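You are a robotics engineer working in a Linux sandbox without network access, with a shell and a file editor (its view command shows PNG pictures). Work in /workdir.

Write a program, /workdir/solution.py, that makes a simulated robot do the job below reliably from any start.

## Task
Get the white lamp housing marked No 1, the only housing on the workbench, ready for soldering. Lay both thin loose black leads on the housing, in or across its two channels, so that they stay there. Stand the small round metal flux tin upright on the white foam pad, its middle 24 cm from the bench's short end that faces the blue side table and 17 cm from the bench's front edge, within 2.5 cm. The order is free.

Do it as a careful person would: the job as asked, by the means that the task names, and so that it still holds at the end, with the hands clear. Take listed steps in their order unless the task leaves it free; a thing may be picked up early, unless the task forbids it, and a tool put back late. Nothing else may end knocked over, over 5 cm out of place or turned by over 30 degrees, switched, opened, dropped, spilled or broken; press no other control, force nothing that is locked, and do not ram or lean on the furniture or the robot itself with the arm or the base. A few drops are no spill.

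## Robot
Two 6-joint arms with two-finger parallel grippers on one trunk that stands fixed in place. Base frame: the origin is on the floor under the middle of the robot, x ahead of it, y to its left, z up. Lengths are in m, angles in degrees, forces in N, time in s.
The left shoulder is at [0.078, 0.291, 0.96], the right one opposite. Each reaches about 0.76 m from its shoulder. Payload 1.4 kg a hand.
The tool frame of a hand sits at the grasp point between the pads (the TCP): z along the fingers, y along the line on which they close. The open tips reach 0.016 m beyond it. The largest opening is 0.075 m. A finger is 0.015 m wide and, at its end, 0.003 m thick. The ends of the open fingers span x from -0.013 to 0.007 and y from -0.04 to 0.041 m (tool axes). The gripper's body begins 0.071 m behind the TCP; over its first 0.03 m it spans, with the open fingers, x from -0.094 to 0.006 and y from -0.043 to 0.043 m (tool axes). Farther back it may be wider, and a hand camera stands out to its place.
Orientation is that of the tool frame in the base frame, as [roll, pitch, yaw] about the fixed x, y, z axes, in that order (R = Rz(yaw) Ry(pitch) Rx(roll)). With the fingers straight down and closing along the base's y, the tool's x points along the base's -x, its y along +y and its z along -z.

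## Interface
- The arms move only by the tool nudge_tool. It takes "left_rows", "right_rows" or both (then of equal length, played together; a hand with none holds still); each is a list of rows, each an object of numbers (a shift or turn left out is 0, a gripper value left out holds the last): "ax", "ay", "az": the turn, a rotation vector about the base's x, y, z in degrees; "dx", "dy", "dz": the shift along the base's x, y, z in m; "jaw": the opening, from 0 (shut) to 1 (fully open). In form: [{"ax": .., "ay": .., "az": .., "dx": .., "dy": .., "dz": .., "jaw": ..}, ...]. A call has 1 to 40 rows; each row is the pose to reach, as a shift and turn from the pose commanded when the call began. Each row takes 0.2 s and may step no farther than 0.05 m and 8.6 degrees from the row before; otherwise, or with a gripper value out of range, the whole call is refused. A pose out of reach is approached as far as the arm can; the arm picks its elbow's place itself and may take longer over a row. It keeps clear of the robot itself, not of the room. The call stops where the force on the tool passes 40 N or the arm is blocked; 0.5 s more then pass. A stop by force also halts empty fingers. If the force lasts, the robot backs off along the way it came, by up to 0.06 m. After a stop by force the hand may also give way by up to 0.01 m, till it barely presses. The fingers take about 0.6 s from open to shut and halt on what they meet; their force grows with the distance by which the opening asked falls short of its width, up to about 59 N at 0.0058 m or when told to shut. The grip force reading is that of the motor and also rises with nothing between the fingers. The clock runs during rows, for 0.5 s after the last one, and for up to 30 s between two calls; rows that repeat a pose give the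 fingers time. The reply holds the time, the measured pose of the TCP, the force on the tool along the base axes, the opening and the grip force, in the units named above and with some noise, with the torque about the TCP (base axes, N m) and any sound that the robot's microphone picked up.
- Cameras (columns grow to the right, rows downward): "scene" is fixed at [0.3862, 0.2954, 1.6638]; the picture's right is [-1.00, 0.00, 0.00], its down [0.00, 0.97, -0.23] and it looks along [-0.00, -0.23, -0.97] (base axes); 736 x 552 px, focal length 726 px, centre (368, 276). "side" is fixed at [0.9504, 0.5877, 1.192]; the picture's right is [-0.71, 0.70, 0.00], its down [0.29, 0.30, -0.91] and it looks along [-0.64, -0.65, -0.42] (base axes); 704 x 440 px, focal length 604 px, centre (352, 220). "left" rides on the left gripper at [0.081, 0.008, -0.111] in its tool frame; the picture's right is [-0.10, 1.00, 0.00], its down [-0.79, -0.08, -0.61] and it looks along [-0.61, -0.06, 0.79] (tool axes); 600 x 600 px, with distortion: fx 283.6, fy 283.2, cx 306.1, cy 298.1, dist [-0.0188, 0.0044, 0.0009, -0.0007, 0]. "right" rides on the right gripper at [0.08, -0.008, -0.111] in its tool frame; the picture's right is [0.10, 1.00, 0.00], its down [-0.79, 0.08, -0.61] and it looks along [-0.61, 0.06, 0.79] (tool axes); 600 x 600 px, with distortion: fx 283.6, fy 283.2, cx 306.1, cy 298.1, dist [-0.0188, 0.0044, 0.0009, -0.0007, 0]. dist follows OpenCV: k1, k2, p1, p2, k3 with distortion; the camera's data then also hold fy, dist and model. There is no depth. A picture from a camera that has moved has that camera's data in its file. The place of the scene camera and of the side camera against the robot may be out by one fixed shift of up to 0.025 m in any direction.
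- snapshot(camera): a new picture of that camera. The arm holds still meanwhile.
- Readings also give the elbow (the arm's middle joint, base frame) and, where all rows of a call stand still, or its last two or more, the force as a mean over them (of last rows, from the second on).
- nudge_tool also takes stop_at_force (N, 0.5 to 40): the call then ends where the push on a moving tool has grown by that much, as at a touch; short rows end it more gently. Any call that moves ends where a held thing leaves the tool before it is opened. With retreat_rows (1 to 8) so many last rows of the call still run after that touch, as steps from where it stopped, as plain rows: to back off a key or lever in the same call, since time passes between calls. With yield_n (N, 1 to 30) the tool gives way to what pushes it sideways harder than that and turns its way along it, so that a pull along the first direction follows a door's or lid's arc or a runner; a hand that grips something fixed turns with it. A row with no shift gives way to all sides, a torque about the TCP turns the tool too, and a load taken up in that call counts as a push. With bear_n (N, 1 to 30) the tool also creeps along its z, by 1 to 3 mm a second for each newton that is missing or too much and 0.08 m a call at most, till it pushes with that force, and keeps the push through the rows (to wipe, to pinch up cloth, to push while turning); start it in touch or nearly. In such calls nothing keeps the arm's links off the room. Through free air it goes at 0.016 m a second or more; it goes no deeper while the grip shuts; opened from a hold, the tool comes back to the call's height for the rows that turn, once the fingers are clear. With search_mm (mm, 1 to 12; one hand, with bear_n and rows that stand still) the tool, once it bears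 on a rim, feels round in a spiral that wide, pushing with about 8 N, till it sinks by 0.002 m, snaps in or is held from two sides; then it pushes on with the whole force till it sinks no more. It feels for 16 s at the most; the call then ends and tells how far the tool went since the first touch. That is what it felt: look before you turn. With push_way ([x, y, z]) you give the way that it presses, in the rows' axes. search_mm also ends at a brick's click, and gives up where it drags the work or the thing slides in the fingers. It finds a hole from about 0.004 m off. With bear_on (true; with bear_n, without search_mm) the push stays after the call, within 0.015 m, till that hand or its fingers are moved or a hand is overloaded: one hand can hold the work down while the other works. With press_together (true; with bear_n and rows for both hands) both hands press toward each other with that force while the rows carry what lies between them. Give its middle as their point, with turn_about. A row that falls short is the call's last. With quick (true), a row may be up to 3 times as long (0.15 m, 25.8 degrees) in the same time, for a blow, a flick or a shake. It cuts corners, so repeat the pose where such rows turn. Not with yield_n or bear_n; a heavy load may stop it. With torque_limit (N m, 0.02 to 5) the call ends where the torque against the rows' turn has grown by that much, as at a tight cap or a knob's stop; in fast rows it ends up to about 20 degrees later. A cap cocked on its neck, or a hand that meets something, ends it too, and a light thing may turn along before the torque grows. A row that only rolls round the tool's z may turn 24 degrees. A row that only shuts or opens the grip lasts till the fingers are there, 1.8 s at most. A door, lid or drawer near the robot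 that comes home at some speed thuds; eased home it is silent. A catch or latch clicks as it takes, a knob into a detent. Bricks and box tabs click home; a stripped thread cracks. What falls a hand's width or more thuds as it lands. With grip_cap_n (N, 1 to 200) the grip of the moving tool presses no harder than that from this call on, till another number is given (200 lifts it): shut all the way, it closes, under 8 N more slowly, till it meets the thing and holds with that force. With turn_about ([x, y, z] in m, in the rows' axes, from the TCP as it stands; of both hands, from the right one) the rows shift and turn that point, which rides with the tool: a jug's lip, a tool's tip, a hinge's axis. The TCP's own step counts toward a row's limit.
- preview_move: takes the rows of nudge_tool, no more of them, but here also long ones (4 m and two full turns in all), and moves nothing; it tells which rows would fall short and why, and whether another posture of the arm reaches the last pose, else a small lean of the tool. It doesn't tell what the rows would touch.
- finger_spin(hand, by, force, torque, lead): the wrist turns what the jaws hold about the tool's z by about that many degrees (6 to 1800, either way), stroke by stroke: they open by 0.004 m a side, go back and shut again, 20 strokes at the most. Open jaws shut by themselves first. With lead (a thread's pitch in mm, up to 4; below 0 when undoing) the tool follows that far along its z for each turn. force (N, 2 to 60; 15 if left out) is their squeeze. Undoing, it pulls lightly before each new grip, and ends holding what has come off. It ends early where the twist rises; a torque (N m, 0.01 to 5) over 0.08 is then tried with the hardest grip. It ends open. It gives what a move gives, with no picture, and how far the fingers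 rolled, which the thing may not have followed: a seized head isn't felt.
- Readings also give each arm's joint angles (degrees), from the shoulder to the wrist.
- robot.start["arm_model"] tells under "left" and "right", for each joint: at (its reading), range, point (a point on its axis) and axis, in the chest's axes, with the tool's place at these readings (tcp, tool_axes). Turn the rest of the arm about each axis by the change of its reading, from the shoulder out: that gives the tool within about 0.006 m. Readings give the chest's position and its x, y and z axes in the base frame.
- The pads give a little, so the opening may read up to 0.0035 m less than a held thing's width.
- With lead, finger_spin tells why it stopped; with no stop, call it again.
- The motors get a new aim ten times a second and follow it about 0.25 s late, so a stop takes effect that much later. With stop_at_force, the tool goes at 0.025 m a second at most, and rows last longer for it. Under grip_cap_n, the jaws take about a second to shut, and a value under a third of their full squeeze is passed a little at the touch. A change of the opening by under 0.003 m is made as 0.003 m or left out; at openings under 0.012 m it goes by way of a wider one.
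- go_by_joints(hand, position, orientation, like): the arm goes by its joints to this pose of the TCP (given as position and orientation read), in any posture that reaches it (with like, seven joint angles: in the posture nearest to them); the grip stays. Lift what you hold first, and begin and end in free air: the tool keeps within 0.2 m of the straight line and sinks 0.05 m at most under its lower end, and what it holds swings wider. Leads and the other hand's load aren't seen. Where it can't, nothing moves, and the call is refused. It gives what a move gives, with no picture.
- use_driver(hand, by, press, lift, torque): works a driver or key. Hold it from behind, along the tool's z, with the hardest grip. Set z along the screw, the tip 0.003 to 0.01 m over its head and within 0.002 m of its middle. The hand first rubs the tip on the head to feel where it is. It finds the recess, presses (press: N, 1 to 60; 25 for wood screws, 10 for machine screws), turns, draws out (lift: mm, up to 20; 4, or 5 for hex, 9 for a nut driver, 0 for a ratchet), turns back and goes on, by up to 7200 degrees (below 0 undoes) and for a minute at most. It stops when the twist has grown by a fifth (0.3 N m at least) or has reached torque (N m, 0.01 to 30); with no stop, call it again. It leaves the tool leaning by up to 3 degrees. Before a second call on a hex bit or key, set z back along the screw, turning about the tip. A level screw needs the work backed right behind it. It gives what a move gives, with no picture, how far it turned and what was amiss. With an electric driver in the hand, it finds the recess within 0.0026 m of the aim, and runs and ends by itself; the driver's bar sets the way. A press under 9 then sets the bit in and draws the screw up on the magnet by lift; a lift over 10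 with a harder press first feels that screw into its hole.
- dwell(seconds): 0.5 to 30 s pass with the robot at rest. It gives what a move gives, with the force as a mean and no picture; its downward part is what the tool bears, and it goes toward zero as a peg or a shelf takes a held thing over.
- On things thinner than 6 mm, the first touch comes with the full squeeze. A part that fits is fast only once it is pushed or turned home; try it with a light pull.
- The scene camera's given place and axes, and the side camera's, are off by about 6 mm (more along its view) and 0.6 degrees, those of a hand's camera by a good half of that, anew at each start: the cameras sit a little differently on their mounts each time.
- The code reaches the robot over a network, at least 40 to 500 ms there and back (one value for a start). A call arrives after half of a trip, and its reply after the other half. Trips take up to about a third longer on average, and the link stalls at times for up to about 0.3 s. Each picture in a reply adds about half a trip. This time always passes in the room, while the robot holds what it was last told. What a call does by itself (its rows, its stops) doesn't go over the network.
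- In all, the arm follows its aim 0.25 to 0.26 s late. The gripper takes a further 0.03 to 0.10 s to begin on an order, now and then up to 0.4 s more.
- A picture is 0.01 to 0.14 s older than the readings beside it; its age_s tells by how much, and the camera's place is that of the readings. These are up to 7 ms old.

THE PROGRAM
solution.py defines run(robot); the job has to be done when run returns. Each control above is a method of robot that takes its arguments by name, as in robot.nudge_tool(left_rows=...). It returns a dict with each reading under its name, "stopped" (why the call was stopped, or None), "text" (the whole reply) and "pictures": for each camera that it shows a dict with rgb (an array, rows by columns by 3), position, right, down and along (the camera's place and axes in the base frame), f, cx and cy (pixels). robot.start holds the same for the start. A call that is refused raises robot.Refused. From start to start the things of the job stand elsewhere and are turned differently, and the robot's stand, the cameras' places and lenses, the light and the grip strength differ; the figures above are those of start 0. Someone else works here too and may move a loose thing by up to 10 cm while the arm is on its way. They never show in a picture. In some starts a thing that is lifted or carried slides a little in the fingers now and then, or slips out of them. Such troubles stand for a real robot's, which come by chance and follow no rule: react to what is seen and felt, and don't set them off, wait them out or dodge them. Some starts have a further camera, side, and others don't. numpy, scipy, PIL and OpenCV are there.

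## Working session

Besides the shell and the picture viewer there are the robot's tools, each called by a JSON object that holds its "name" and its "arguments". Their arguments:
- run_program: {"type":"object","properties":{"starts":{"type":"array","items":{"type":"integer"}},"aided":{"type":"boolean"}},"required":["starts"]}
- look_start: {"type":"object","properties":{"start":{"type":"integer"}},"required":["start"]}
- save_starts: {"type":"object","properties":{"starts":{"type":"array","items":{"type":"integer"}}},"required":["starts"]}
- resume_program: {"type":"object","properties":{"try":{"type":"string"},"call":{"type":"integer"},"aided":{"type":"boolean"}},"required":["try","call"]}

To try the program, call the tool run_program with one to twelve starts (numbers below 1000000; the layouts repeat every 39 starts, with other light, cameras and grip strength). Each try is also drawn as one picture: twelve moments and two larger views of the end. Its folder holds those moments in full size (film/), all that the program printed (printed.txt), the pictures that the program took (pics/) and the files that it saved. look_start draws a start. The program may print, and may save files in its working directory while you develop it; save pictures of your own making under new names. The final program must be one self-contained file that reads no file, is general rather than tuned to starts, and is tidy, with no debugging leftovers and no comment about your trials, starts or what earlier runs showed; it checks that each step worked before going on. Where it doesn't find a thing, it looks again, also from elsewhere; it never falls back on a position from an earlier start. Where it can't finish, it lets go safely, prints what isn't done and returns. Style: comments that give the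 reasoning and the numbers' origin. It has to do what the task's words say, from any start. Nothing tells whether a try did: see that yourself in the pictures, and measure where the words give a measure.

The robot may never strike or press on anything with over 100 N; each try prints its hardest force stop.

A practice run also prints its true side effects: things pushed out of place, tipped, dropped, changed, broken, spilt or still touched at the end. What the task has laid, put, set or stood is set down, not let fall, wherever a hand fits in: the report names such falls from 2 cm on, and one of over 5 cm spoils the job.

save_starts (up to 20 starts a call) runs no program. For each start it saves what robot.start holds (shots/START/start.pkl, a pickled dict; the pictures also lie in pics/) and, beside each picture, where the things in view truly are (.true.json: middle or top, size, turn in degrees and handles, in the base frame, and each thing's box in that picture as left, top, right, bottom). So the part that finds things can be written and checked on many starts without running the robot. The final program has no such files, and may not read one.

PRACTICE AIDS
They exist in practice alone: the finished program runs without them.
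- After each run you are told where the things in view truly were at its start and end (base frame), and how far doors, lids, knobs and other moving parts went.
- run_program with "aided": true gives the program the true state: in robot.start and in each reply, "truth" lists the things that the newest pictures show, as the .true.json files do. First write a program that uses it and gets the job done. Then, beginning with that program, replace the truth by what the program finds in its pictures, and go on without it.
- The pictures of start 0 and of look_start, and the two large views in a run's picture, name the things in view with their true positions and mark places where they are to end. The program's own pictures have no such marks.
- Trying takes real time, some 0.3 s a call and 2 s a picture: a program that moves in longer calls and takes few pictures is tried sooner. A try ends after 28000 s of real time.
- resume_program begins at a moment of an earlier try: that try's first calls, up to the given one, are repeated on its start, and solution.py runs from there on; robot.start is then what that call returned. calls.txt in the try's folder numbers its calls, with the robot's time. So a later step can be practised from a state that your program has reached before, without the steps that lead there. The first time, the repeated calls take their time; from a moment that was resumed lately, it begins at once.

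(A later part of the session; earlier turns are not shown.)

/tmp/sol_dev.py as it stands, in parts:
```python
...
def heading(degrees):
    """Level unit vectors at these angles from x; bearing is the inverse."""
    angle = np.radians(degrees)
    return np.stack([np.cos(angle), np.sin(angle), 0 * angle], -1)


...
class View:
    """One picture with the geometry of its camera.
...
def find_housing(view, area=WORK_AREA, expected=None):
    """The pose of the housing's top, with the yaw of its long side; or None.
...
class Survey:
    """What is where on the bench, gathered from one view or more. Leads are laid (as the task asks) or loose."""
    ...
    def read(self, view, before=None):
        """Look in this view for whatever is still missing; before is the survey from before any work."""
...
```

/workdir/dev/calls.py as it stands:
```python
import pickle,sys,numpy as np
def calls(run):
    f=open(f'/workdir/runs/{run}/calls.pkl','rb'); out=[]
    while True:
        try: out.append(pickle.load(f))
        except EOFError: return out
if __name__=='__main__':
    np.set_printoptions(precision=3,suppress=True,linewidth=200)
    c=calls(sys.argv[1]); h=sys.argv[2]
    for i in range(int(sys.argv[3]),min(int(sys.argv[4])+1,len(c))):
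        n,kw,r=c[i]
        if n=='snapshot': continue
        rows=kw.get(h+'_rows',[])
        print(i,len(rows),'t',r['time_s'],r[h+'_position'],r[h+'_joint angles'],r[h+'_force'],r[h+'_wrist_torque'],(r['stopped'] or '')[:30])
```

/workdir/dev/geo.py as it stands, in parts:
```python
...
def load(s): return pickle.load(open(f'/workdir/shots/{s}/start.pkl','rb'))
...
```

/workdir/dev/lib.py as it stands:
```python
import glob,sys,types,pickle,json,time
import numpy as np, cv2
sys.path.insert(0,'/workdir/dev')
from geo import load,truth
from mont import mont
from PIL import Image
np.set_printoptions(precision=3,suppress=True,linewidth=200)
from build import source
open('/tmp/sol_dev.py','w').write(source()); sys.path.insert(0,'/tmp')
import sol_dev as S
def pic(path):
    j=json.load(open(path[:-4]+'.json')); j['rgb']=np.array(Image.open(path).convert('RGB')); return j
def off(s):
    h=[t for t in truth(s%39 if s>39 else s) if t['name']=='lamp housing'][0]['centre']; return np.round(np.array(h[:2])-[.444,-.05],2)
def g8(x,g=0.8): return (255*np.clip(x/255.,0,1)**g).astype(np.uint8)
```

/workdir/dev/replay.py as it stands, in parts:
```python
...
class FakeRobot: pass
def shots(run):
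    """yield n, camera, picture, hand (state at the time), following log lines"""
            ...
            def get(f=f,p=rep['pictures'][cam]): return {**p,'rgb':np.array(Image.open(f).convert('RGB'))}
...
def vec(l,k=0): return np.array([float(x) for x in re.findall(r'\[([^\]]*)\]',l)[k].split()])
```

```bash
cd /workdir; cat src/a_base.py src/f_plan.py
```

```text
"""Get the lamp housing ready for soldering: lay both leads across its channels and stand the flux tin on the pad.

The work goes in rounds. With both arms parked, the scene camera surveys the bench; one thing is moved; the next
survey shows whether that worked and what is left. The leads go first, as they lie about the place where the tin is to
stand. A surprise (a thing that isn't where it was, an empty pinch, a slip, a stop by force) ends the round with the
hand withdrawn, and the next round starts from what is then seen.

The arms know their own pose only to some millimetres and degrees, and the force they read is mostly friction. So the
last centimetres to a thing are steered by the hand's camera, which is rigid with the fingers, and a touch is told by
the hand ceasing to sink.

Lengths are in m and angles in degrees, in the base frame unless said otherwise. A pose of a thing is a row of x, y, z,
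yaw and two tilts. Only the sizes and heights of things are built in; their places always come from the pictures.
Limits on brightness and colour are natural logarithms against the white of the pad (-0.7 is half as bright), set
between the look of a thing and the look of what surrounds it.
"""
import contextlib
import itertools

import cv2
import numpy as np
from scipy import ndimage
from scipy.spatial import cKDTree
from scipy.spatial.transform import Rotation

# The task's measures for the tin. Of its 25 mm tolerance, half is left for the error of the survey.
GOAL_FROM_END, GOAL_FROM_FRONT = 0.24, 0.17
GOAL_SLACK = 0.013

# Measured heights. The cameras give no depth, so a thing is placed where its rays meet its own level.
BENCH_Z = 0.760
PAD_Z = 0.762
PLATE_Z = 0.772  # top of the soldering stand's base plate
HOUSING_Z = 0.811  # top of the housing
LEAD_Z = PAD_Z + 0.004  # middle of a lead on the pad
LAID_Z = HOUSING_Z + 0.004  # middle of a lead on the housing

# Measured sizes; a rectangle is given by its half sides.
FLANGE = np.array([0.0709, 0.0491])  # the housing's top, which overhangs its body
GASKET = np.array([0.0618, 0.0154])  # the black frame round each channel
CHANNEL_OFFSET = 0.0226  # from the housing's centre line to a channel's
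LEAD_LENGTH = 0.14  # the two are 0.135 and 0.15 long
TIN_RADIUS, TIN_HEIGHT, FLUX_DEPTH = 0.031, 0.023, 0.011
PLATE = np.array([0.087, 0.0605])
# What rises from the plate, as a radius and a chain of points in the plate's own x and y and the true height:
# the wire bracket, its two cheeks, the iron's sleeve, the iron, and the cable that hangs from it.
STAND_RODS = [
    (0.004, [(0.051, -0.038, 0.83), (-0.003, -0.038, 0.83), (-0.012, -0.004, 0.83), (-0.014, 0.03, 0.83),
             (0.05, 0.05, 0.815)]),
    (0.006, [(0.011, 0.051, 0.772), (0.063, 0.052, 0.845), (0.085, 0.051, 0.772), (0.045, 0.051, 0.80)]),
    (0.006, [(0.008, -0.041, 0.772), (0.053, -0.041, 0.855), (0.085, -0.041, 0.772), (0.045, -0.041, 0.80)]),
    (0.024, [(0.031, -0.066, 0.862), (0.098, -0.050, 0.82)]),
    (0.013, [(0.013, -0.068, 0.86), (-0.009, -0.074, 0.863), (-0.097, -0.105, 0.876), (-0.125, -0.112, 0.879)]),
    (0.004, [(-0.125, -0.112, 0.875), (-0.097, -0.113, 0.80), (-0.087, -0.11, 0.77)])]

# Corners of the region that is searched: from just before the trunk to past the arms' reach, and to the left
# far enough to take in the bench's short end.
WORK_AREA = np.array([[0.25, -0.35], [0.90, 0.58]])


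# ---------------------------------------------------------------------------------------------------------------------
# Geometry and pictures
# ---------------------------------------------------------------------------------------------------------------------

UP = np.array([0.0, 0.0, 1.0])


def turn(axis, degrees):
    """Rotation matrices about one axis, for an angle or an array of angles."""
    vector = np.radians(degrees)[..., None] * np.asarray(axis, float)
    return Rotation.from_rotvec(vector.reshape(-1, 3)).as_matrix().reshape(vector.shape + (3,))


def rotvec(matrices):
    return Rotation.from_matrix(matrices).as_rotvec()


def heading(degrees):
    """Level unit vectors at these angles from x; bearing is the inverse."""
    angle = np.radians(degrees)
    return np.stack([np.cos(angle), np.sin(angle), 0 * angle], -1)


def bearing(vector):
    return np.degrees(np.arctan2(vector[..., 1], vector[..., 0]))


def at_height(xy, z):
    xy = np.asarray(xy, float)[..., :2]
    return np.concatenate([xy, np.broadcast_to(z, xy.shape[:-1])[..., None]], -1)


def polyline(corners, step=0.004):
    """Points at most step apart along a chain of corners."""
    corners = np.asarray(corners, float)
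    return np.vstack([np.linspace(a, b, int(np.linalg.norm(b - a) / step) + 2)
                      for a, b in zip(corners, corners[1:])])


def box(low, high, step):
    """Points at most step apart on the faces of a box."""
    sides = [np.linspace(a, b, int((b - a) / step) + 2) for a, b in zip(low, high)]
    points = np.stack(np.meshgrid(*sides), -1).reshape(-1, 3)
    return points[((points == low) | (points == high)).any(1)]


def placed(points, poses):
    """A model's points under each of many poses."""
    R = Rotation.from_euler("zxy", poses[:, 3:6], degrees=True).as_matrix()
    return poses[:, None, :3] + points @ R.transpose(0, 2, 1)


def within(pose, half, points, margin=0.0):
    """Which points lie over a rectangle with this pose and these half sides."""
    local = (points[..., :2] - pose[:2]) @ turn(UP, pose[3])[:2, :2]
    return (np.abs(local) < half + margin).all(-1)


def options(*ranges):
    """Every combination of the ranges' values, as one array for each range."""
    return np.array(list(itertools.product(*ranges)), float).T


def climb(score, start, spread, rounds=14, size=300):
    """Maximise score (rows of parameters -> values) by differential evolution; gives the best row and its value.

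    Fits to thin edges have many local peaks, on which a search by gradient would stick.
    """
    rng = np.random.default_rng(0)
    spread = np.asarray(spread, float)
    best = start + spread * rng.normal(size=(4 * size, len(spread)))
    values = score(best)
    for k in range(rounds):
        keep = np.argsort(-values)[:size // 10]
        best, values = best[keep], values[keep]
        a, b, c = best[rng.integers(len(best), size=(3, size))]
        trial = a + 0.6 * (b - c) + 0.3 * 0.8 ** k * spread * rng.normal(size=a.shape)
        best, values = np.vstack([best, trial]), np.r_[values, score(trial)]
    return best[values.argmax()], values.max()


class View:
    """One picture with the geometry of its camera.

    shift corrects the camera's stated place, wobble is by how many degrees its stated axes may be out, and hidden
    marks the pixels that don't show the bench.
    """

    def __init__(self, picture, shift=0.0, wobble=0.0):
        self.rgb, self.wobble = picture["rgb"].astype(np.float32), wobble
        self.position = np.array(picture["position"]) + shift
        self.axes = np.array([picture["right"], picture["down"], picture["along"]])
        self.focal = np.array([picture["f"], picture.get("fy", picture["f"])])
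        self.centre = np.array([picture["cx"], picture["cy"]])
        self.dist = picture.get("dist", np.zeros(5))
        self.hidden = np.zeros(self.rgb.shape[:2], np.float32)

    def project(self, points):
        """The pixels of points, by OpenCV's lens model; what is beside or behind the camera falls outside."""
        local = (points - self.position) @ self.axes.T
        depth = np.maximum(local[..., 2], 1e-3)
        x, y = np.clip(local[..., 0] / depth, -2, 2), np.clip(local[..., 1] / depth, -2, 2)
        k1, k2, p1, p2, k3 = self.dist
        r2 = x * x + y * y
        gain = 1 + r2 * (k1 + r2 * (k2 + r2 * k3))
        return self.centre + self.focal * np.stack([x * gain + 2 * p1 * x * y + p2 * (r2 + 2 * x * x),
                                                    y * gain + p1 * (r2 + 2 * y * y) + 2 * p2 * x * y], -1)

    def outline(self, points):
        """A mask of the picture's part that a convex body with these points covers."""
        return cv2.fillConvexPoly(np.zeros_like(self.hidden), cv2.convexHull(np.int32(self.project(points))), 1.0)

    def shade(self, blur=0.6):
        """Log brightness, in which contrasts don't depend on the light; the 10 keeps the grain in black down."""
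        return np.log(cv2.GaussianBlur(self.rgb.mean(2), (0, 0), blur) + 10)


def raised(view, points, height):
    """Where the rays from the camera through the points pass the level height."""
    rays = points - view.position
    return view.position + rays * ((height - view.position[2]) / rays[..., 2])[..., None]


def lookup(image, pixels, outside=0.0):
    """Bilinear samples of an image at an array of (column, row) pairs."""
    grid = pixels.reshape(-1, pixels.shape[-2], 2).astype(np.float32)
    values = cv2.remap(image, grid, None, cv2.INTER_LINEAR, borderValue=(outside,) * 4)
    return values.reshape(pixels.shape[:-1] + image.shape[2:])


class Chart:
    """A view redrawn from straight above on a level plane: rows along x, columns along y, pitch metres apart.

    Things on that plane have their true size and shape here, so the same search serves for every camera.
    """

    def __init__(self, view, z, area=WORK_AREA, pitch=0.001):
        self.low, self.pitch, self.z = np.asarray(area[0])[:2], pitch, z
        axes = [np.arange(area[0][k], area[1][k], pitch) for k in (0, 1)]
        self.xy = np.stack(np.meshgrid(*axes, indexing="ij"), -1)
        pixels = view.project(at_height(self.xy, z))
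        self.rgb = lookup(view.rgb, pixels)
        self.seen = lookup(view.hidden, pixels, 1.0) < 0.01
        # Bench and pad glint in specks of a few mm, which matt is rid of; dark lines stay.
        self.matt = cv2.morphologyEx(self.rgb, cv2.MORPH_OPEN, self.disc(0.003))
        # The brightest 15 % are the pad or the housing, both white.
        bright = self.matt[self.seen] if self.seen.any() else np.ones((1, 3))
        self.white = np.median(bright[bright[:, 1] >= np.percentile(bright[:, 1], 85)], axis=0)

    def disc(self, radius):
        return cv2.getStructuringElement(cv2.MORPH_ELLIPSE, (2 * round(radius / self.pitch) + 1,) * 2)

    def tone(self, image):
        """Log colour against the white of the pad, free of exposure and colour cast."""
        return np.log((image + 8) / (self.white + 8)).astype(np.float32)

    def at(self, image, points):
        """Samples of an image that has this chart's layout, at places on the bench."""
        return lookup(image.astype(np.float32), ((points[..., :2] - self.low) / self.pitch)[..., ::-1])


# ---------------------------------------------------------------------------------------------------------------------
# Planning: a grid of possible poses is costed and the cheapest taken. About 1 is a mild drawback, 10 a near collision.
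# ---------------------------------------------------------------------------------------------------------------------

# The tin is pinched by its wall, since the open hand is hardly wider than the tin and has no room round it in the
# stand. The fingertips stop just above the flux, and the opening leaves 9 mm of play on each side of the wall.
PINCH_DEPTH, PINCH_OPENING = 0.010, 0.021


class Obstacles:
    """What stands on the bench, as balls; shift is how far from them a hand's camera has found the things."""

    def __init__(self, parts):
        """Each part is a radius and points. A ball at the origin keeps the tree from being empty."""
        self.tree = cKDTree(np.vstack([np.zeros((1, 3))] + [points for _, points in parts]))
        self.radii = np.concatenate([[0.0]] + [np.full(len(points), radius) for radius, points in parts] + [[0.0]])
        self.shift = np.zeros(3)

    def gap(self, points, tips, Rs):
        """For each pose, how near the points that ride with the hand come to anything (up to 4 cm).

        Only the fingers and their load, within 10 cm of the tip, may come down to the pad. As the hand may be turned
        by 3 degrees, each point loses 5 % of its distance from the tip.
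        """
        world = tips[:, None] + points @ Rs.transpose(0, 2, 1) - self.shift
        distance, nearest = self.tree.query(world, distance_upper_bound=0.06)
        lever = np.linalg.norm(points, axis=1)
        room = np.minimum(distance - self.radii[nearest], np.where(lever > 0.1, world[..., 2] - PAD_Z, np.inf))
        return (room - 0.05 * lever).min(1).clip(max=0.04)

    def lane(self, load, tips, Rs, shoulder):
        """The path, bent by up to 9 cm toward the shoulder, that takes the tin round tall things rather than over.

        So it is carried low and over flat ground, as one carries an open tin.
        """
        tall = cKDTree((self.tree.data + self.shift)[self.tree.data[:, 2] > PLATE_Z + 0.02, :2])
        aside = heading(bearing(tips[-1] - tips[0]) + 90)
        aside *= np.sign(aside @ (shoulder - tips[0]))

        def cost(path):
            distance = tall.query((path + Rs @ load.mean(0))[:, :2])[0]
            return ((TIN_RADIUS + 0.012 - distance).clip(0) ** 2).mean() + 0.003 * ((path - tips) ** 2).mean()

        share = np.linspace(0, 1, len(tips))[:, None]
        return min((tips + np.interp(share, [0, peak, 1], [0, width, 0]) * aside
                    for peak, width in options(np.arange(0.15, 0.6, 0.05), np.arange(0, 0.091, 0.005)).T), key=cost)


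def pose_cost(hand, tips, Rs, points, obstacles, cost):
    """Add to cost what a stretched arm, likeness to a failed pinch and less than 15 mm of room are worth.

    A pose that collides, or is out of reach there or 4 cm higher, costs infinitely much. The joints keep 6 degrees
    to spare, of which the corrections by the hand's camera may use up 3.
    """
    q, able = hand.chain.solve(tips, Rs, spare=6)
    cost = np.where(able, cost + ((58 - q[:, ELBOW]).clip(0) / 15) ** 2, np.inf)
    for tip, R in hand.tried:
        cost += 2 * np.exp(-((tips - tip) ** 2).sum(1) / 0.02 ** 2 - ((Rs - R) ** 2).sum((1, 2)) / 0.5 ** 2)
    if able.any():
        gap = obstacles.gap(points, tips[able], Rs[able])
        above = hand.chain.solve(tips[able] + 0.04 * UP, Rs[able], q[able])[1]
        cost[able] += np.where(above & (gap > 0.0), 10 * (1 - gap / 0.015).clip(0) ** 2, np.inf)
    return cost


def held_lead(R, end):
    """A pinched lead in the tool's axes: from its end on the camera's side through the tip and on along the jaws."""
    onward = -heading(bearing(R[:, 0])) * max(LEAD_LENGTH - np.linalg.norm(end), 0.0)
    return (polyline([end, np.zeros(3), onward]) + 0.002 * UP) @ R


def off_centre(end):
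    """The cost of pinching a lead so far from its end; held near its middle, it stays level."""
    return np.minimum(((np.linalg.norm(end, axis=-1) - LEAD_LENGTH / 2) / 0.024) ** 2, 4)


def layable(end):
    """Whether a lead pinched so far from its end can be laid; otherwise the fingers would miss the housing's top."""
    return 0.025 < np.linalg.norm(end) < 0.09


def lead_grasps(hand, line, seen, obstacles):
    """Ways to pinch a lead, the best first: cost, tip, attitude, opening, and the end on the camera's side.

    The choices are the place (every 12 mm, and the plug), the way the hand faces along the lead, a skew against
    it, and a lean of at least 10 degrees, which keeps the tip the fingers' lowest point.
    """
    housing, middle, bare = seen.housing, len(line) // 2, bare_wire(seen.view, line)
    plug = min((2, len(line) - 3), key=lambda k: bare[k])
    places = np.union1d(np.clip(middle + np.arange(-24, 25, 6), 4, len(line) - 5), plug)
    shift, sense, skew, lean = options(places - middle, (0, 180), range(-60, 61, 15), range(10, 46, 7))
    index = np.int32(middle + shift)
    tips = line[index] - (LEAD_Z - PAD_Z) * UP
    yaws = bearing(np.gradient(line, axis=0))[index] + sense + skew
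    # 26 mm leave 11 mm of play on each side of the sleeve; a skewed lead takes up more of the opening.
    Rs, openings = attitude(yaws, lean), 0.026 + 0.0003 * np.abs(skew)
    ends = -heading(yaws) * (LEAD_LENGTH / 2 + np.where(sense, -0.002, 0.002) * shift).clip(0.004)[:, None]
    # The camera should have a free line of sight to the pinch, and the bare wire is too thin for the fingertips.
    sight = obstacles.gap(np.linspace(0.25, 1, 8)[:, None] * (CAMERA - TIP), tips + 0.02 * UP, Rs)
    cost = off_centre(ends) + (skew / 25) ** 2 + ((lean - 17) / 20) ** 2 + 4 * (1 - sight / 0.02).clip(0, 1)
    cost += 5 * bare[index]
    # The shutting jaws swing the lead into line with them, and it shouldn't lever the housing aside as it goes.
    on_top = tips[:, 2] > HOUSING_Z - 0.01
    swung = (tips + ends)[:, None] + np.linspace(0, LEAD_LENGTH, 15)[:, None] * heading(yaws)[:, None]
    cost += 1.5 * ~on_top * within(housing, FLANGE, swung, -0.003).sum(1)
    # A lead that lies badly on the housing is pinched where the fingers can't catch an edge: all over white, or none.
    swept = tips[:, None] + np.linspace(-1, 1, 15)[:, None] * (openings[:, None, None] / 2 + 0.005) * Rs[:, None, :, 1]
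    solid = housing_pattern(*np.moveaxis((swept - housing[:3]) @ turn(UP, housing[3]), -1, 0)[:2]) == 0
    cost = np.where(on_top & solid.any(1) & ~solid.all(1), np.inf, cost)
    # Touching the top is meant there, so the room is judged a little above it.
    judged = tips + 0.018 * UP * (on_top & within(housing, FLANGE, tips))[:, None]
    for opening in np.unique(openings):
        some = openings == opening
        points = np.vstack([hand_points(opening), np.zeros(3)])
        cost[some] = pose_cost(hand, judged[some], Rs[some], points, obstacles, cost[some])
    return [(cost[k], tips[k], Rs[k], openings[k], ends[k]) for k in np.argsort(cost)[:40] if np.isfinite(cost[k])]


def way_out(hand, line, tip, R, seen):
    """The level shift that draws a lead, pinched at tip, from under whatever may lie over it; zero if nothing does.

    The best is short, runs along the lead and leaves it 2 cm from all snags. On the way the fingers come no nearer
    to one than 12 mm or than they are already, and they end 5 cm inside the bench's edges.
    """
    snags, lead = cKDTree(seen.snags(line)[:, :2]), np.vstack([line, tip + hand.load @ R.T])[:, :2]
    if line[:, 2].max() > PLATE_Z + 0.02 or snags.query(lead)[0].min() > 0.005:
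        return np.zeros(3)
    length, veer = options(np.arange(0.02, 0.121, 0.01), range(0, 360, 15))
    ways = length[:, None] * heading(bearing(R[:, 0]) + veer)
    room = snags.query(lead + ways[:, None, :2])[0].min(1)
    passing = snags.query((tip + np.linspace(0, 1, 13)[:, None] * ways[:, None])[..., :2])[0]
    cost = (length / 0.06) ** 2 + 3 * np.sin(np.radians(veer)) ** 2 + 10 * (1 - room / 0.02).clip(0) ** 2
    free = (passing.min(1) > np.minimum(passing[:, 0] - 0.002, 0.012)) & on_bench(seen.bench, tip + ways, 0.05)
    cost = pose_cost(hand, tip + ways + 0.018 * UP, np.tile(R, (len(ways), 1, 1)), hand_points(0.004),
                     seen.obstacles(line), np.where(free, cost, np.inf))
    D('  way out', ways[cost.argmin()], veer[cost.argmin()], cost.min())  #D
    return ways[cost.argmin()] * np.isfinite(cost.min())


def lead_place(hand, R, load, housing, laid, obstacles):
    """The best way to lay the held lead across both channels: cost, tip and attitude.

    A lead is longer than a channel, so it goes across, with its middle on the centre line: there it rests on three
    bars and is balanced. The two lie best 2 cm to each side of the middle, the first on the far side, so that the
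    second isn't carried over it.
    """
    slot, sense, slant = options(np.arange(-0.04, 0.041, 0.01), (0, 180), range(-40, 41, 10))
    flat = load @ R.T
    turns = turn(UP, housing[3] + 90 + sense + slant - bearing(flat[-1] - flat[0]))
    lines = flat @ turns.transpose(0, 2, 1)
    tips = at_height(housing[:2] + slot[:, None] * heading(housing[3])[:2] - lines.mean(1)[:, :2], HOUSING_Z)
    cost = (slant / 20) ** 2 + ((np.abs(slot) - 0.02) / 0.015) ** 2
    if laid:
        apart = cKDTree(np.vstack(laid)[:, :2]).query((tips[:, None] + lines)[..., :2])[0].min(1)
        cost += 10 * (1 - apart / 0.022).clip(0) ** 2
    else:
        cost += 0.3 * (slot * (heading(housing[3]) @ (hand.chain.points[0] - housing[:3])) > 0)
    cost = pose_cost(hand, tips + 0.018 * UP, turns @ R, hand_points(0.016), obstacles, cost)
    best = cost.argmin()
    return cost[best], tips[best], turns[best] @ R


def lead_plan(hands, line, seen):
    """The pinch that is best for both picking and laying: cost, hand, line and the grasp's figures; or None.

    The first hand is preferred, as the survey is tied to its readings. A pinch that can't lay the lead still serves
    to bring it into the open for a better one, which caps the cost of laying.
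    """
    obstacles, best = seen.obstacles(line), (np.inf,)
    for hand, extra in zip(hands, (0.0, 2.0)):
        for cost, tip, R, opening, end in lead_grasps(hand, line, seen, obstacles) if extra < best[0] else []:
            if cost + extra >= best[0] - 0.3:
                break
            laying = lead_place(hand, R, held_lead(R, end), seen.housing, seen.laid, obstacles)[0]
            cost += extra + min(laying if layable(end) else np.inf, 4.5 - off_centre(end))
            if cost < best[0]:
                best = cost, hand, line, tip, R, opening, end
    return best if np.isfinite(best[0]) else None


def tin_points(rim):
    """Points on the tin's rim, foot and bottom."""
    ring = (TIN_RADIUS + 0.001) * heading(np.arange(0, 360, 12.0))
    return rim + np.vstack([ring, ring - TIN_HEIGHT * UP, 0.5 * ring - TIN_HEIGHT * UP])


def wall_point(rim, R, side):
    """Where the fingertips pinch the wall, which is 2 mm inside the rim's bead: on the line of closing."""
    return rim + side * (TIN_RADIUS - 0.002) * R[..., 1] - PINCH_DEPTH * UP


def tin_plan(hand, rim, spots, housing, obstacles):
    """The best way to pinch the tin and stand it on the first of the spots that allows it.

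    Gives the cost, the side of the wall, the attitude, the spot and the attitude there. On the way the hand only
    turns about the vertical, so the tin stays upright.
    """
    side, yaw, lean = options((1, -1), range(-180, 180, 6), range(10, 50, 3))
    Rs, points = attitude(yaw, lean), hand_points(PINCH_OPENING)
    tips = wall_point(rim, Rs, side[:, None])
    # The housing's top should hide as little of the rim as can be from the camera's last look.
    eyes, ring = (tips + 0.024 * UP + Rs @ (CAMERA - TIP))[:, None], rim + TIN_RADIUS * heading(np.arange(0, 360, 15))
    hidden = within(housing, FLANGE, ring + (eyes - ring) * (HOUSING_Z - rim[2]) / (eyes[..., 2:] - rim[2])).mean(1)
    cost = pose_cost(hand, tips, Rs, points, obstacles, ((lean - 20) / 25) ** 2 + 10 * hidden)
    if np.isinf(cost.min()):
        return (np.inf,)
    grasp, swing = options(np.argsort(cost)[:min(60, np.isfinite(cost).sum())], range(-90, 91, 15))
    grasp = np.int32(grasp)
    turned = turn(UP, swing) @ Rs[grasp]
    for spot in spots:
        total = pose_cost(hand, wall_point(spot, turned, side[grasp, None]), turned, points, obstacles,
                          cost[grasp] + (swing / 90) ** 2)
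        best = total.argmin()
        if total[best] < cost.min() + 4:  # no spot is worth a much tighter pinch than the best
            return total[best], side[grasp[best]], Rs[grasp[best]], spot, turned[best]
    return (np.inf,)


def way_clear(hand, rim, R, seen, obstacles):
    """The level shift that draws the pinched tin from under the flange and the leads' ends; zero if it is clear.

    The best is short and leaves room for the hand.
    """
    snags = seen.snags(None)
    length, veer = options(np.arange(0, 0.081, 0.005), range(0, 360, 15))
    ways = length[:, None] * heading(veer)
    clear = cKDTree(snags[snags[:, 2] > rim[2], :2]).query((rim + ways)[:, :2])[0] > TIN_RADIUS
    if clear[0]:
        return ways[0]
    cost = pose_cost(hand, hand.tip + ways + 0.018 * UP, np.tile(R, (len(ways), 1, 1)), hand_points(0.004), obstacles,
                     np.where(clear, (length / 0.02) ** 2, np.inf))
    D('  way clear', ways[cost.argmin()], cost.min())  #D
    return ways[cost.argmin()]


def refuge(hand, spots, obstacles):
    """Tip and attitude that set the hand's load down on one of the first spots with room for it, or None."""
    index, swing = options(range(len(spots)), range(-120, 121, 30))
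    Rs = turn(UP, swing) @ hand.grasp
    loads = hand.load @ Rs.transpose(0, 2, 1)
    tips = at_height(spots[np.int32(index)] - loads.mean(1), PAD_Z - loads[..., 2].min(1))
    points = np.vstack([hand_points(PINCH_OPENING), hand.load])
    cost = pose_cost(hand, tips + 0.01 * UP, Rs, points, obstacles, 0.1 * index + (swing / 90) ** 2)
    return (tips[cost.argmin()], Rs[cost.argmin()]) if np.isfinite(cost.min()) else None


def travel(hand, goal, obstacles, jaw=None, in_lane=False):
    """Go to a posture by the joints' direct way, lifted over whatever is under it.

    An empty hand goes briskly and with a wide berth; a load goes at 9 cm a second and only as high as it must.
    """
    chain, points = hand.chain, hand_points(max(hand.opening, jaw or 0))
    margin, pace = (0.035, 0.035) if hand.load is None else (0.018, 0.018)
    if hand.load is not None:
        points = np.vstack([points, hand.load])
    path = np.vstack([hand.q, chain.sweep(hand.q, goal, pace)])
    tips, Rs = chain.forward(path)
    if in_lane:
        tips = obstacles.lane(hand.load, tips, Rs, chain.points[0])
    # Levels are tried from well above the stand downward; a pose stays above the last one that is too tight.
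    heights = np.linspace(tips[0, 2], tips[-1, 2], len(tips))
    for level in np.arange(0.95, heights.min() - 0.01, -0.01):
        low = np.flatnonzero(heights < level + 0.01)
        if len(low):
            heights[low[obstacles.gap(points, at_height(tips[low], level), Rs[low]) < margin]] = level + 0.01
    # The arm trails its aim by about a row, so it rises a row early and sinks a row late.
    heights = ndimage.maximum_filter1d(np.r_[tips[0, 2], heights[1:]], 3)
    over = chain.solve(at_height(tips, heights), Rs, path)[0]
    up, down = (chain.line(path[k], chain.forward(over[k][None])[0][0], None, pace) for k in (0, -1))
    D(' travel', hand.name, 'to', tips[-1], 'heights', heights[::3].round(2))  #D
    hand.follow(np.vstack([up[:-1], over, down[-2::-1], goal]), jaw)


def go(hand, tip, R, obstacles, **manner):
    """Travel to a pose."""
    travel(hand, hand.chain.solve(tip, R)[0][0], obstacles, **manner)
```

```bash
cd /workdir; cat dev/ends.py; cat dev/replay.py; ls runs/031_start354 runs/035_start347; ls runs/031_start354/pics | tail -5; ls runs | cut -c1-3 | sort | uniq -c | tr '\n' ' '
```

```text
# usage: ends.py RUNGLOB : last scene picture of each try, redrawn from above, first cable in magenta
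from replay import *
ims=[];lab=[]
for d in sorted(sum([glob.glob('/workdir/runs/'+g) for g in sys.argv[1].split(',')],[])):
    run=d.split('/')[-1]
    if os.path.exists(d+'/calls.pkl'):
        gs=[g for n,cam,g,h,l in shots(run) if cam=='scene']; a,b=S.View(gs[0]()),S.View(gs[-1]())
    else:
        fs=sorted(glob.glob(d+'/pics/*_scene.png'))
        def pic(f): 
            j=json.load(open(f[:-4]+'.json')); j=j.get('camera',j); return S.View({**j,'rgb':np.array(Image.open(f).convert('RGB'))})
        a,b=pic(fs[1]),pic(fs[-1])
    H=S.find_housing(b); area=[H[:2]+[-0.09,-0.16],H[:2]+[0.25,0.34]]
    ch=S.Chart(b,0.79,area,0.001); im=g8(ch.rgb,0.7).copy()
    for p in S.raised(a,S.find_cable(a)[::5],0.79): cv2.circle(im,tuple(np.int32((p[:2]-ch.low)[::-1]/0.001)),0,(255,0,255),-1)
    ims.append(Image.fromarray(im[::-1,::-1])); lab.append(run[9:])
mont(ims,4,'/workdir/view/a.png',w=450,labels=lab)
from lib import *
from calls import calls
import re,os
class FakeRobot: pass
def shots(run):
    """yield n, camera, picture, hand (state at the time), following log lines"""
    c=calls(run); d=f'/workdir/runs/{run}'
    fs=[f for f in sorted(glob.glob(d+'/pics/*.png')) if '/000_' not in f]
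    L=open(d+'/log.txt').read().splitlines()
    if L[0].startswith('resumed'): fs=fs[len(fs)-sum(x[0]=='snapshot' for x in c):]
    r=FakeRobot(); r.start=c[0][2]; H={h:S.Hand(r,h) for h in('left','right')}
    for l in L:
        if l.startswith('mount'): H[l.split()[1]].mount=vec(l)
    k=0
    si=[i for i,l in enumerate(L) if l.startswith('shift')]; done=not si
    for n,(name,kw,rep) in enumerate(c):
        if name=='nudge_tool':
            for h in H:
                if h+'_rows' in kw: H[h].note(rep)
        if name=='snapshot':
            cam=kw['camera']; f=fs[k]; k+=1; assert cam in f
            i=L.index(f'    pic #{n} {cam}'); j=i+1
            while j<len(L) and not L[j].startswith(('    pic','      #')): j+=1
            if not done and i>si[0]: H['left'].correct(0.7*(vec(L[si[0]],1)[2]-S.HOUSING_Z)*S.UP); done=True
            def get(f=f,p=rep['pictures'][cam]): return {**p,'rgb':np.array(Image.open(f).convert('RGB'))}
            yield n,cam,get,H.get(cam),L[i+1:j]
def vec(l,k=0): return np.array([float(x) for x in re.findall(r'\[([^\]]*)\]',l)[k].split()])
runs/031_start354:
calls.txt
film
film.png
pics
printed.txt
solution.py

runs/035_start347:
calls.pkl
calls.txt
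film
film.png
log.txt
o_012_trk.jpg
o_014_trk.jpg
o_024_end.jpg
o_039_trk.jpg
o_041_trk.jpg
o_050_end.jpg
o_067_trk.jpg
o_069_trk.jpg
o_078_end.jpg
o_109_trk.jpg
o_111_trk.jpg
o_127_trk.jpg
o_134_trk.jpg
o_141_trk.jpg
o_148_trk.jpg
o_150_trk.jpg
pics
printed.txt
solution.py
170_scene.png
171_side.json
171_side.png
173_left.json
173_left.png
      1 003       2 004       1 005       1 006       1 007       1 008       3 009       1 010      12 011       8 012       1 013       1 014       1 015      12 016       6 017       8 018      12 019       4 020      12 021      10 022      12 023      10 024       1 025       8 026      12 027      12 028       1 029      12 030      12 031       1 032       1 033       1 034       8 035 
```

```bash
cd /workdir/dev; cat > spanstat.py <<'E'
# usage: spanstat.py RUNGLOBS : how lopsided the leads of the last survey lie
from replay import *
for d in sorted(sum([glob.glob('/workdir/runs/'+g) for g in sys.argv[1].split(',')],[])):
    run=d.split('/')[-1]
    fs=sorted(glob.glob(d+'/pics/*_scene.png'))
    if os.path.exists(d+'/calls.pkl'):
        p=[g for n,cam,g,h,l in shots(run) if cam=='scene'][-1]()
    else:
        j=json.load(open(fs[-1][:-4]+'.json')); j=j.get('camera',j); p={**j,'rgb':np.array(Image.open(fs[-1]).convert('RGB'))}
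    v=S.View(p); H=S.find_housing(v)
    if H is None: print(run,'no housing'); continue
    v=S.View(p,np.array([0,0,S.HOUSING_Z-H[2]])); s=S.Survey(); s.read(v)
    out=[]
    for l in s.laid:
        a=(l-s.housing[:3])@S.heading(s.housing[3]+90); sh,lo=sorted((-a.min(),a.max())); out.append('%3.0f/%3.0f d%3.0f'%(sh*1e3,lo*1e3,(lo-sh)*1e3))
    print(run,*out,len(s.loose),sep=' | ',flush=True)
E
(timeout 560 python3 spanstat.py '020_*,022_*,027_*,030_*' > /tmp/sp1.txt 2>&1 &) ; timeout 560 python3 spanstat.py '035_*,026_*,028_*,031_*,024_*' > /tmp/sp2.txt 2>&1; sleep 5; cat /tmp/sp1.txt /tmp/sp2.txt | grep -o 'd *[0-9]*' | tr -d 'd ' | sort -n | uniq -c | tr '\n' ';'; echo; cat /tmp/sp1.txt /tmp/sp2.txt | awk '/d *[3-9][0-9]/ || !/d.*d/'
```

```text
      2 0;      7 1;      8 2;      5 3;      3 4;     12 5;      4 6;      9 7;     10 8;      8 9;      6 10;      4 11;      6 12;      5 13;      6 14;      7 15;      6 16;      3 17;      5 18;      3 19;      4 20;      1 21;      4 22;      2 23;      7 24;      5 25;      1 26;      2 29;      1 31;      1 33;      3 35;      2 37;      1 39;      1 42;      1 44;      2 47;      1 49;      1 54;      1 59;
020_start200 | 2
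020_start201 | 2
020_start202 | 2
020_start203 | 2
022_start218 |  32/ 65 d 33 |  50/ 55 d  5 | 0
022_start219 |  52/ 86 d 35 |  69/ 69 d  0 | 0
022_start220 |  48/ 69 d 21 |  26/ 81 d 54 | 0
022_start222 |  46/ 72 d 26 | 0
022_start223 | 1
022_start224 |  47/ 50 d  2 | 0
027_start313 |  49/ 67 d 18 |  27/ 71 d 44 | 0
030_start339 |  49/ 98 d 49 |  67/ 75 d  8 | 0
030_start340 |  56/ 98 d 42 |  40/ 98 d 59 | 0
024_start240 |  57/ 68 d 12 |  52/ 86 d 35 | 0
024_start241 |  48/ 62 d 14 | 0
024_start243 |  27/ 63 d 35 |  59/ 66 d  7 | 0
024_start244 |  58/ 61 d  3 | 0
024_start246 |  52/ 91 d 39 |  49/ 61 d 12 | 0
026_start224 |  59/ 82 d 24 | 0
028_start326 |  64/ 94 d 29 |  48/ 79 d 31 | 0
028_start335 |  31/ 68 d 37 |  49/ 55 d  7 | 0
031_start350 |  34/ 71 d 37 |  59/ 60 d  2 | 0
035_start340 |  49/ 96 d 47 |  52/ 99 d 47 | 0
035_start347 |  68/ 87 d 19 | 0
```

```bash
cd /workdir/dev; cat > _t.py <<'E'
from replay import *
for run in ['035_start347']:
    d='/workdir/runs/'+run
    L=open(d+'/log.txt').read().splitlines(); sh=vec([l for l in L if l.startswith('shift')][0])
    print(*[l for l in L if l.startswith(('survey','SETBACK','lead plan','tin plan','FORCED'))],sep='\n')
    gs=[g for n,cam,g,h,l in shots(run) if cam=='scene'][2:]
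    first=None; bench=None
    for k,g in enumerate(gs):
        v=S.View(g(),sh); s=S.Survey(bench); s.read(v,first); first=first or s; bench=s.bench
        out=[]
        for tag,ls in (('laid',s.laid),('loose',s.loose)):
          for l in ls:
            a=(l-s.housing[:3])@S.heading(s.housing[3]+90); out.append('%s %3.0f..%3.0f'%(tag,a.min()*1e3,a.max()*1e3))
        print(k,*out,sep=' | ')
E
python3 _t.py; cat ../runs/035_start347/printed.txt
```

```text
survey housing [0.4833 -0.1068 0.811 91.0731 0. 0.] tin [0.6231 -0.166 0.795] goal [0.6025 0.1108] loose ([0.613 0.1937 0.766], [0.6215 0.0538 0.766]) laid ()
lead plan 1.432 left [0.6199 0.0528 0.762] (-28, 38) 0.026
SETBACK the lead is held too near its end
survey housing [0.4833 -0.1069 0.811 91.0661 0. 0.] tin [0.6231 -0.1659 0.795] goal [0.6025 0.1108] loose ([0.613 0.1937 0.766], [0.6053 0.1109 0.766]) laid ()
lead plan 1.39 left [0.5951 0.1172 0.762] (-32, 31) 0.026
survey housing [0.4844 -0.1056 0.811 90.9572 0. 0.] tin [0.6231 -0.166 0.795] goal [0.6025 0.1108] loose ([0.613 0.1937 0.766]) laid ([0.4811 -0.0828 0.8139])
lead plan 1.889 left [0.6013 0.2 0.762] (-53, 38) 0.026
survey housing [0.4842 -0.1055 0.811 90.8879 0. 0.] tin [0.6231 -0.166 0.795] goal [0.6025 0.1108] loose () laid ([0.4852 -0.1118 0.8142], [0.4809 -0.0831 0.8139])
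tin plan 3.027 right 1 (36, 49) [0.6025 0.1108 0.785] (51, 49)
FORCED DROP tin 0.3747 [0.5677 -0.0802 0.8805]
SETBACK forced drop tin 0.37
survey housing [0.4842 -0.1056 0.811 91.0031 0. 0.] tin [0.5687 -0.1106 0.795] goal [0.6025 0.1108] loose ([0.5188 -0.1245 0.8126], [0.5938 -0.148 0.7753], [0.6133 -0.1377 0.776]) laid ([0.4812 -0.0835 0.8136])
lead plan 17.01 right [0.5694 -0.1443 0.772] (-36, 17) 0.035
SETBACK the fingers didn't close on a lead
survey housing [0.4742 -0.0971 0.811 85.7741 0. 0.] tin [0.5688 -0.1108 0.795] goal [0.6025 0.1108] loose ([0.5044 -0.1227 0.8121], [0.5937 -0.1484 0.7753]) laid ([0.4889 -0.0851 0.8103])
lead plan 3.257 right [0.4961 -0.1298 0.811] (31, 17) 0.026
SETBACK the lead isn't where it was
survey housing [0.4741 -0.0971 0.811 85.742 0. 0.] tin [0.5688 -0.1107 0.795] goal [0.6025 0.1108] loose ([0.5044 -0.1227 0.8121], [0.5938 -0.148 0.7755], [0.6133 -0.1377 0.776]) laid ([0.4889 -0.085 0.8103])
lead plan 4.123 right [0.4961 -0.1298 0.811] (15, 17) 0.0305
SETBACK the lead isn't where it was
survey housing [0.4742 -0.0971 0.811 85.7522 0. 0.] tin [0.5688 -0.1107 0.795] goal [0.6025 0.1108] loose ([0.5044 -0.1227 0.8121], [0.6262 -0.1628 0.776], [0.5377 -0.1263 0.7695]) laid ([0.4889 -0.085 0.8103])
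lead plan 4.617 right [0.4961 -0.1297 0.811] (31, 31) 0.026
SETBACK the lead isn't where it was
survey housing [0.4742 -0.0971 0.811 85.7825 0. 0.] tin [0.5688 -0.1107 0.795] goal [0.6025 0.1108] loose ([0.5044 -0.1226 0.8121], [0.6133 -0.1377 0.776], [0.5938 -0.1478 0.7753]) laid ([0.4888 -0.0852 0.8103])
lead plan 17.34 right [0.5812 -0.1454 0.772] (25, 24) 0.035
SETBACK the fingers didn't close on a lead
survey housing [0.4742 -0.0971 0.811 85.7662 0. 0.] tin [0.5773 -0.0827 0.795] goal [0.6025 0.1108] loose () laid ([0.4822 -0.0787 0.8122], [0.4977 -0.102 0.8118])
tin plan 1.028 left 1 (-36, 43) [0.6025 0.1108 0.785] (-36, 43)
SETBACK the tin isn't where it was
survey housing [0.4741 -0.0971 0.811 85.7863 0. 0.] tin [0.5773 -0.0827 0.795] goal [0.6025 0.1108] loose () laid ([0.4822 -0.0787 0.8122], [0.4976 -0.1021 0.8116])
tin plan 3.027 left 1 (-36, 43) [0.6025 0.1108 0.785] (-36, 43)
SETBACK the tin isn't where it was
survey housing [0.4742 -0.0971 0.811 85.7852 0. 0.] tin [0.5772 -0.0827 0.795] goal [0.6025 0.1108] loose () laid ([0.4822 -0.0787 0.8122], [0.4996 -0.1017 0.8112])
tin plan 4.747 left 1 (-48, 46) [0.6025 0.1108 0.785] (-48, 46)
survey housing [0.4743 -0.0971 0.811 85.9139 0. 0.] tin [0.6065 0.1035 0.785] goal [0.6025 0.1108] loose () laid ([0.5053 -0.0988 0.8104], [0.486 -0.0804 0.8113])
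0 | loose -189..-95 | loose -201..-85
1 | loose -189..-95 | loose -185..-70
2 | laid -59.. 70 | loose -187..-92
3 | laid -59.. 59 | laid -57.. 67
4 | laid -60.. 69 | loose -59.. -0 | loose -160..-54
5 | laid -64.. 68 | loose -61..  6 | loose -176..-117 | loose -177..-68
6 | laid -87.. 70 | loose -62..  7 | loose -177..-68 | loose -176..-117
7 | laid -87.. 70 | loose -62..  7
8 | laid -87.. 70 | loose -62..  7 | loose -176..-117
9 | laid -79.. 68 | laid -81.. 36
10 | laid -79.. 69 | laid -83.. 38
11 | laid -79.. 68 | laid -84.. 36
12 | laid -87.. 68 | loose -282..-210 | loose -247..-150 | loose -305..-205
Setback: the lead is held too near its end
Setback: forced drop tin 0.37
Setback: the fingers didn't close on a lead
Setback: the lead isn't where it was
Setback: the lead isn't where it was
Setback: the lead isn't where it was
Setback: the fingers didn't close on a lead
Setback: the tin isn't where it was
Setback: the tin isn't where it was
Done: both leads lie on the housing and the tin stands at its place.
```

```bash
cd /workdir; cat src/c_leads.py
```

```text
# ---------------------------------------------------------------------------------------------------------------------
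# Finding the leads: each is a plug, a stiff black sleeve about 4 mm thick, and a few cm of thin red wire
# ---------------------------------------------------------------------------------------------------------------------

def dark_lines(chart, darkness=0.55):
    """How much each place looks like a thin black line on a lighter ground, from 0 to 1.

    The green channel shows the red wire as dark too. Closing with a 14 mm disc wipes out sleeve and plug and leaves
    the ground; lines on a ground as dark as the stand's plate can't be told from its stains.
    """
    green = cv2.GaussianBlur(chart.tone(chart.matt)[..., 1], (0, 0), 0.7)
    ground = cv2.morphologyEx(green, cv2.MORPH_CLOSE, chart.disc(0.007))
    ridge = np.clip((ground - green - 0.15) / 0.45, 0, 1) * np.clip((-darkness - green) / 0.3, 0, 1)
    return ridge * (ground > -1.15) * ndimage.binary_erosion(chart.seen, iterations=3)


def new_lines(chart, before):
    """How much each place looks like a thin line that an earlier chart doesn't have, from 0 to 1."""
    darker = cv2.GaussianBlur((before.tone(before.matt) - chart.tone(chart.matt))[..., 1], (0, 0), 0.7).clip(0)
    return np.clip((darker - cv2.morphologyEx(darker, cv2.MORPH_OPEN, chart.disc(0.007)) - 0.1) / 0.3, 0, 1)


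def trace(chart, ridge, middle, yaw, bend):
    """Follow a dark line from a rough arc to both of its ends; gives its points, 2 mm apart, or None.

    The best path each way is found by dynamic programming. A step earns the ridge's value less 0.3, so the path
    bridges the gap where the cable crosses but not the pad beyond the end; a step aside costs 0.25 more.
    """
    run, aside = np.arange(-0.13, 0.131, 0.002), np.arange(-0.04, 0.0401, 0.001)
    arc = middle + run[:, None] * heading(yaw)[:2] + (bend * run ** 2 / 2)[:, None] * heading(yaw + 90)[:2]
    grid = arc[:, None] + aside[:, None] * heading(yaw + 90)[:2]
    gain = chart.at(ridge, grid) - 0.3
    centre = len(run) // 2
    halves = []
    for part in (gain[centre:], gain[centre::-1]):
        total, choices = np.zeros(len(aside)), []
        for row in part[::-1]:
            ways = np.stack([np.zeros_like(total), np.roll(total, 1) - 0.25, total, np.roll(total, -1) - 0.25])
            choices.append(ways.argmax(0))  # end here, or go on to one side, straight or to the other
            total = row + ways.max(0)
        halves.append((total, choices[::-1]))
    first = np.argmax(halves[0][0] + halves[1][0] - 100 * (np.abs(aside) > 0.005))
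    cells = []
    for sign, (_, choices) in zip((1, -1), halves):
        column = first
        for k, choice in enumerate(choices):
            cells.append((centre + sign * k, column))
            if choice[column] == 0:
                break
            column = (column + choice[column] - 2) % len(aside)
    rows, columns = np.array(sorted(set(cells))).T
    if len(rows) < 10:
        return None
    offset = np.polyval(np.polyfit(run[rows], aside[columns], 4), run[rows])
    return arc[rows] + offset[:, None] * heading(yaw + 90)[:2]


def find_leads(chart, ridge, faint, yaws=range(0, 180, 5), cover=0.8, shortest=0.075):
    """Centre lines of the leads, the clearest first: spotted on the map ridge, traced on the map faint.

    A lead is stiff, so 10 cm of it fit an arc of 17 cm radius or more; the share cover of that arc has to be dark.
    What is shorter than about half a lead, or a third longer than one, is something else.
    """
    D.ridge = chart, ridge.copy()  #D
    ridge, run, leads = ridge.copy(), np.linspace(-0.05, 0.05, 26), []
    for _ in range(4):
        broad, seeds = cv2.dilate(ridge, chart.disc(0.002)), chart.xy[::2, ::2][ridge[::2, ::2] > 0.5]
        if not len(seeds):
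            break
        best = (0.0,)
        for yaw, bend in itertools.product(yaws, (-6, -3, 0, 3, 6)):
            shape = run[:, None] * heading(yaw)[:2] + (bend * run ** 2 / 2)[:, None] * heading(yaw + 90)[:2]
            share = chart.at(broad, seeds[:, None] + shape).mean(1)
            best = max(best, (share.max(), share.argmax(), yaw, bend))
        D('  lead candidate', best[0], seeds[best[1]])  #D
        line = trace(chart, faint, seeds[best[1]], *best[2:]) if best[0] > cover else None
        if line is None:
            break
        D('    strength', 'length', np.linalg.norm(line[-1] - line[0]))  #D
        if shortest < np.linalg.norm(line[-1] - line[0]) < 0.19:
            leads.append(at_height(line, chart.z))
        # This line is dimmed rather than wiped out: it can't be found again, but one that crosses it still can.
        near = np.zeros(ridge.shape, np.uint8)
        cv2.polylines(near, [np.int32((line - chart.low)[:, ::-1] / chart.pitch)], False, 1, 9)
        ridge[near > 0] = ridge[near > 0].clip(max=0.4)
    return leads


def bare_wire(view, line):
    """For each point of a lead, from 0 to 1, how much it shows the thin red wire rather than sleeve or plug."""
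    colour = np.log(lookup(cv2.GaussianBlur(view.rgb, (0, 0), 0.8), view.project(line)[None])[0] + 8)
    red = ndimage.uniform_filter1d(1.4 * colour[:, 0] - colour[:, 1], 5)  # redder, and as it is thin also lighter
    return np.clip((red - np.percentile(red, 30) - 0.05) / 0.2, 0, 1)


def track_lead(view, line, about, aside, lengthwise):
    """How far a lead lies from its expected line, judged mostly near its point about; None if it isn't there.

    aside and lengthwise bound the search. Hidden parts count neither for nor against a place, and of equal matches
    the nearest wins. A quarter of the line has to be in view, and over half of that dark.
    """
    weight = 0.3 + np.exp(-(np.linalg.norm(line - about, axis=1) / 0.03) ** 2)
    line = raised(view, line, about[2])
    chart = Chart(view, about[2], [about - 0.16, about + 0.16])
    ridge, seen = dark_lines(chart, 0.4), ndimage.binary_erosion(chart.seen, iterations=5)
    along, across = heading(bearing(line[-1] - line[0]) + np.array([0.0, 90.0]))
    a, b, twist = options(np.linspace(-lengthwise, lengthwise, 13), np.linspace(-aside, aside, 61), range(-10, 11, 2))
    shifts = a[:, None] * along + b[:, None] * across
    lines = about + shifts[:, None] + (line - about) @ turn(UP, twist).transpose(0, 2, 1)
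    match = chart.at(np.where(seen, cv2.GaussianBlur(ridge, (0, 0), 1.5), 0.4), lines) @ weight / weight.sum()
    best = (match - 50 * (shifts ** 2).sum(1)).argmax()
    visible = weight * chart.at(seen, lines[best][None])[0] / weight.sum()
    found = chart.at(cv2.dilate(ridge, chart.disc(0.005)), lines[best][None])[0]
    D('  track', a[best], b[best], twist[best], 'seen', visible.sum(), 'cover', found @ visible / (visible.sum() + 1e-9))  #D
    D.line = lines[best]  #D
    return shifts[best] if visible.sum() > 0.25 and found @ visible > 0.55 * visible.sum() else None


def held_end(view, tip, toward):
    """The end of a held lead on the side of the hand's camera; None unless bare pad shows for 12 mm beyond it."""
    chart = Chart(view, tip[2], [tip - 0.16, tip + 0.16])
    ridge, run = dark_lines(chart, 0.4), np.linspace(0.008, 0.03, 12)[:, None]
    yaws = bearing(toward) + np.arange(-35, 36, 2.5)
    yaw = yaws[chart.at(ridge, tip + run * heading(yaws)[:, None]).mean(1).argmax()]
    line = trace(chart, ridge, (tip + 0.02 * heading(yaw))[:2], yaw, 0)
    if line is None:
        return None
    beyond = line[-1] + np.linspace(0.004, 0.012, 5)[:, None] * heading(bearing(line[-1] - line[-8]))[:2]
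    clear = chart.at(chart.seen * (chart.tone(chart.matt)[..., 1] > -0.5), beyond[None])
    D.line = at_height(line, tip[2])  #D
    return at_height(line[-1], tip[2]) if clear.min() > 0.9 else None
```

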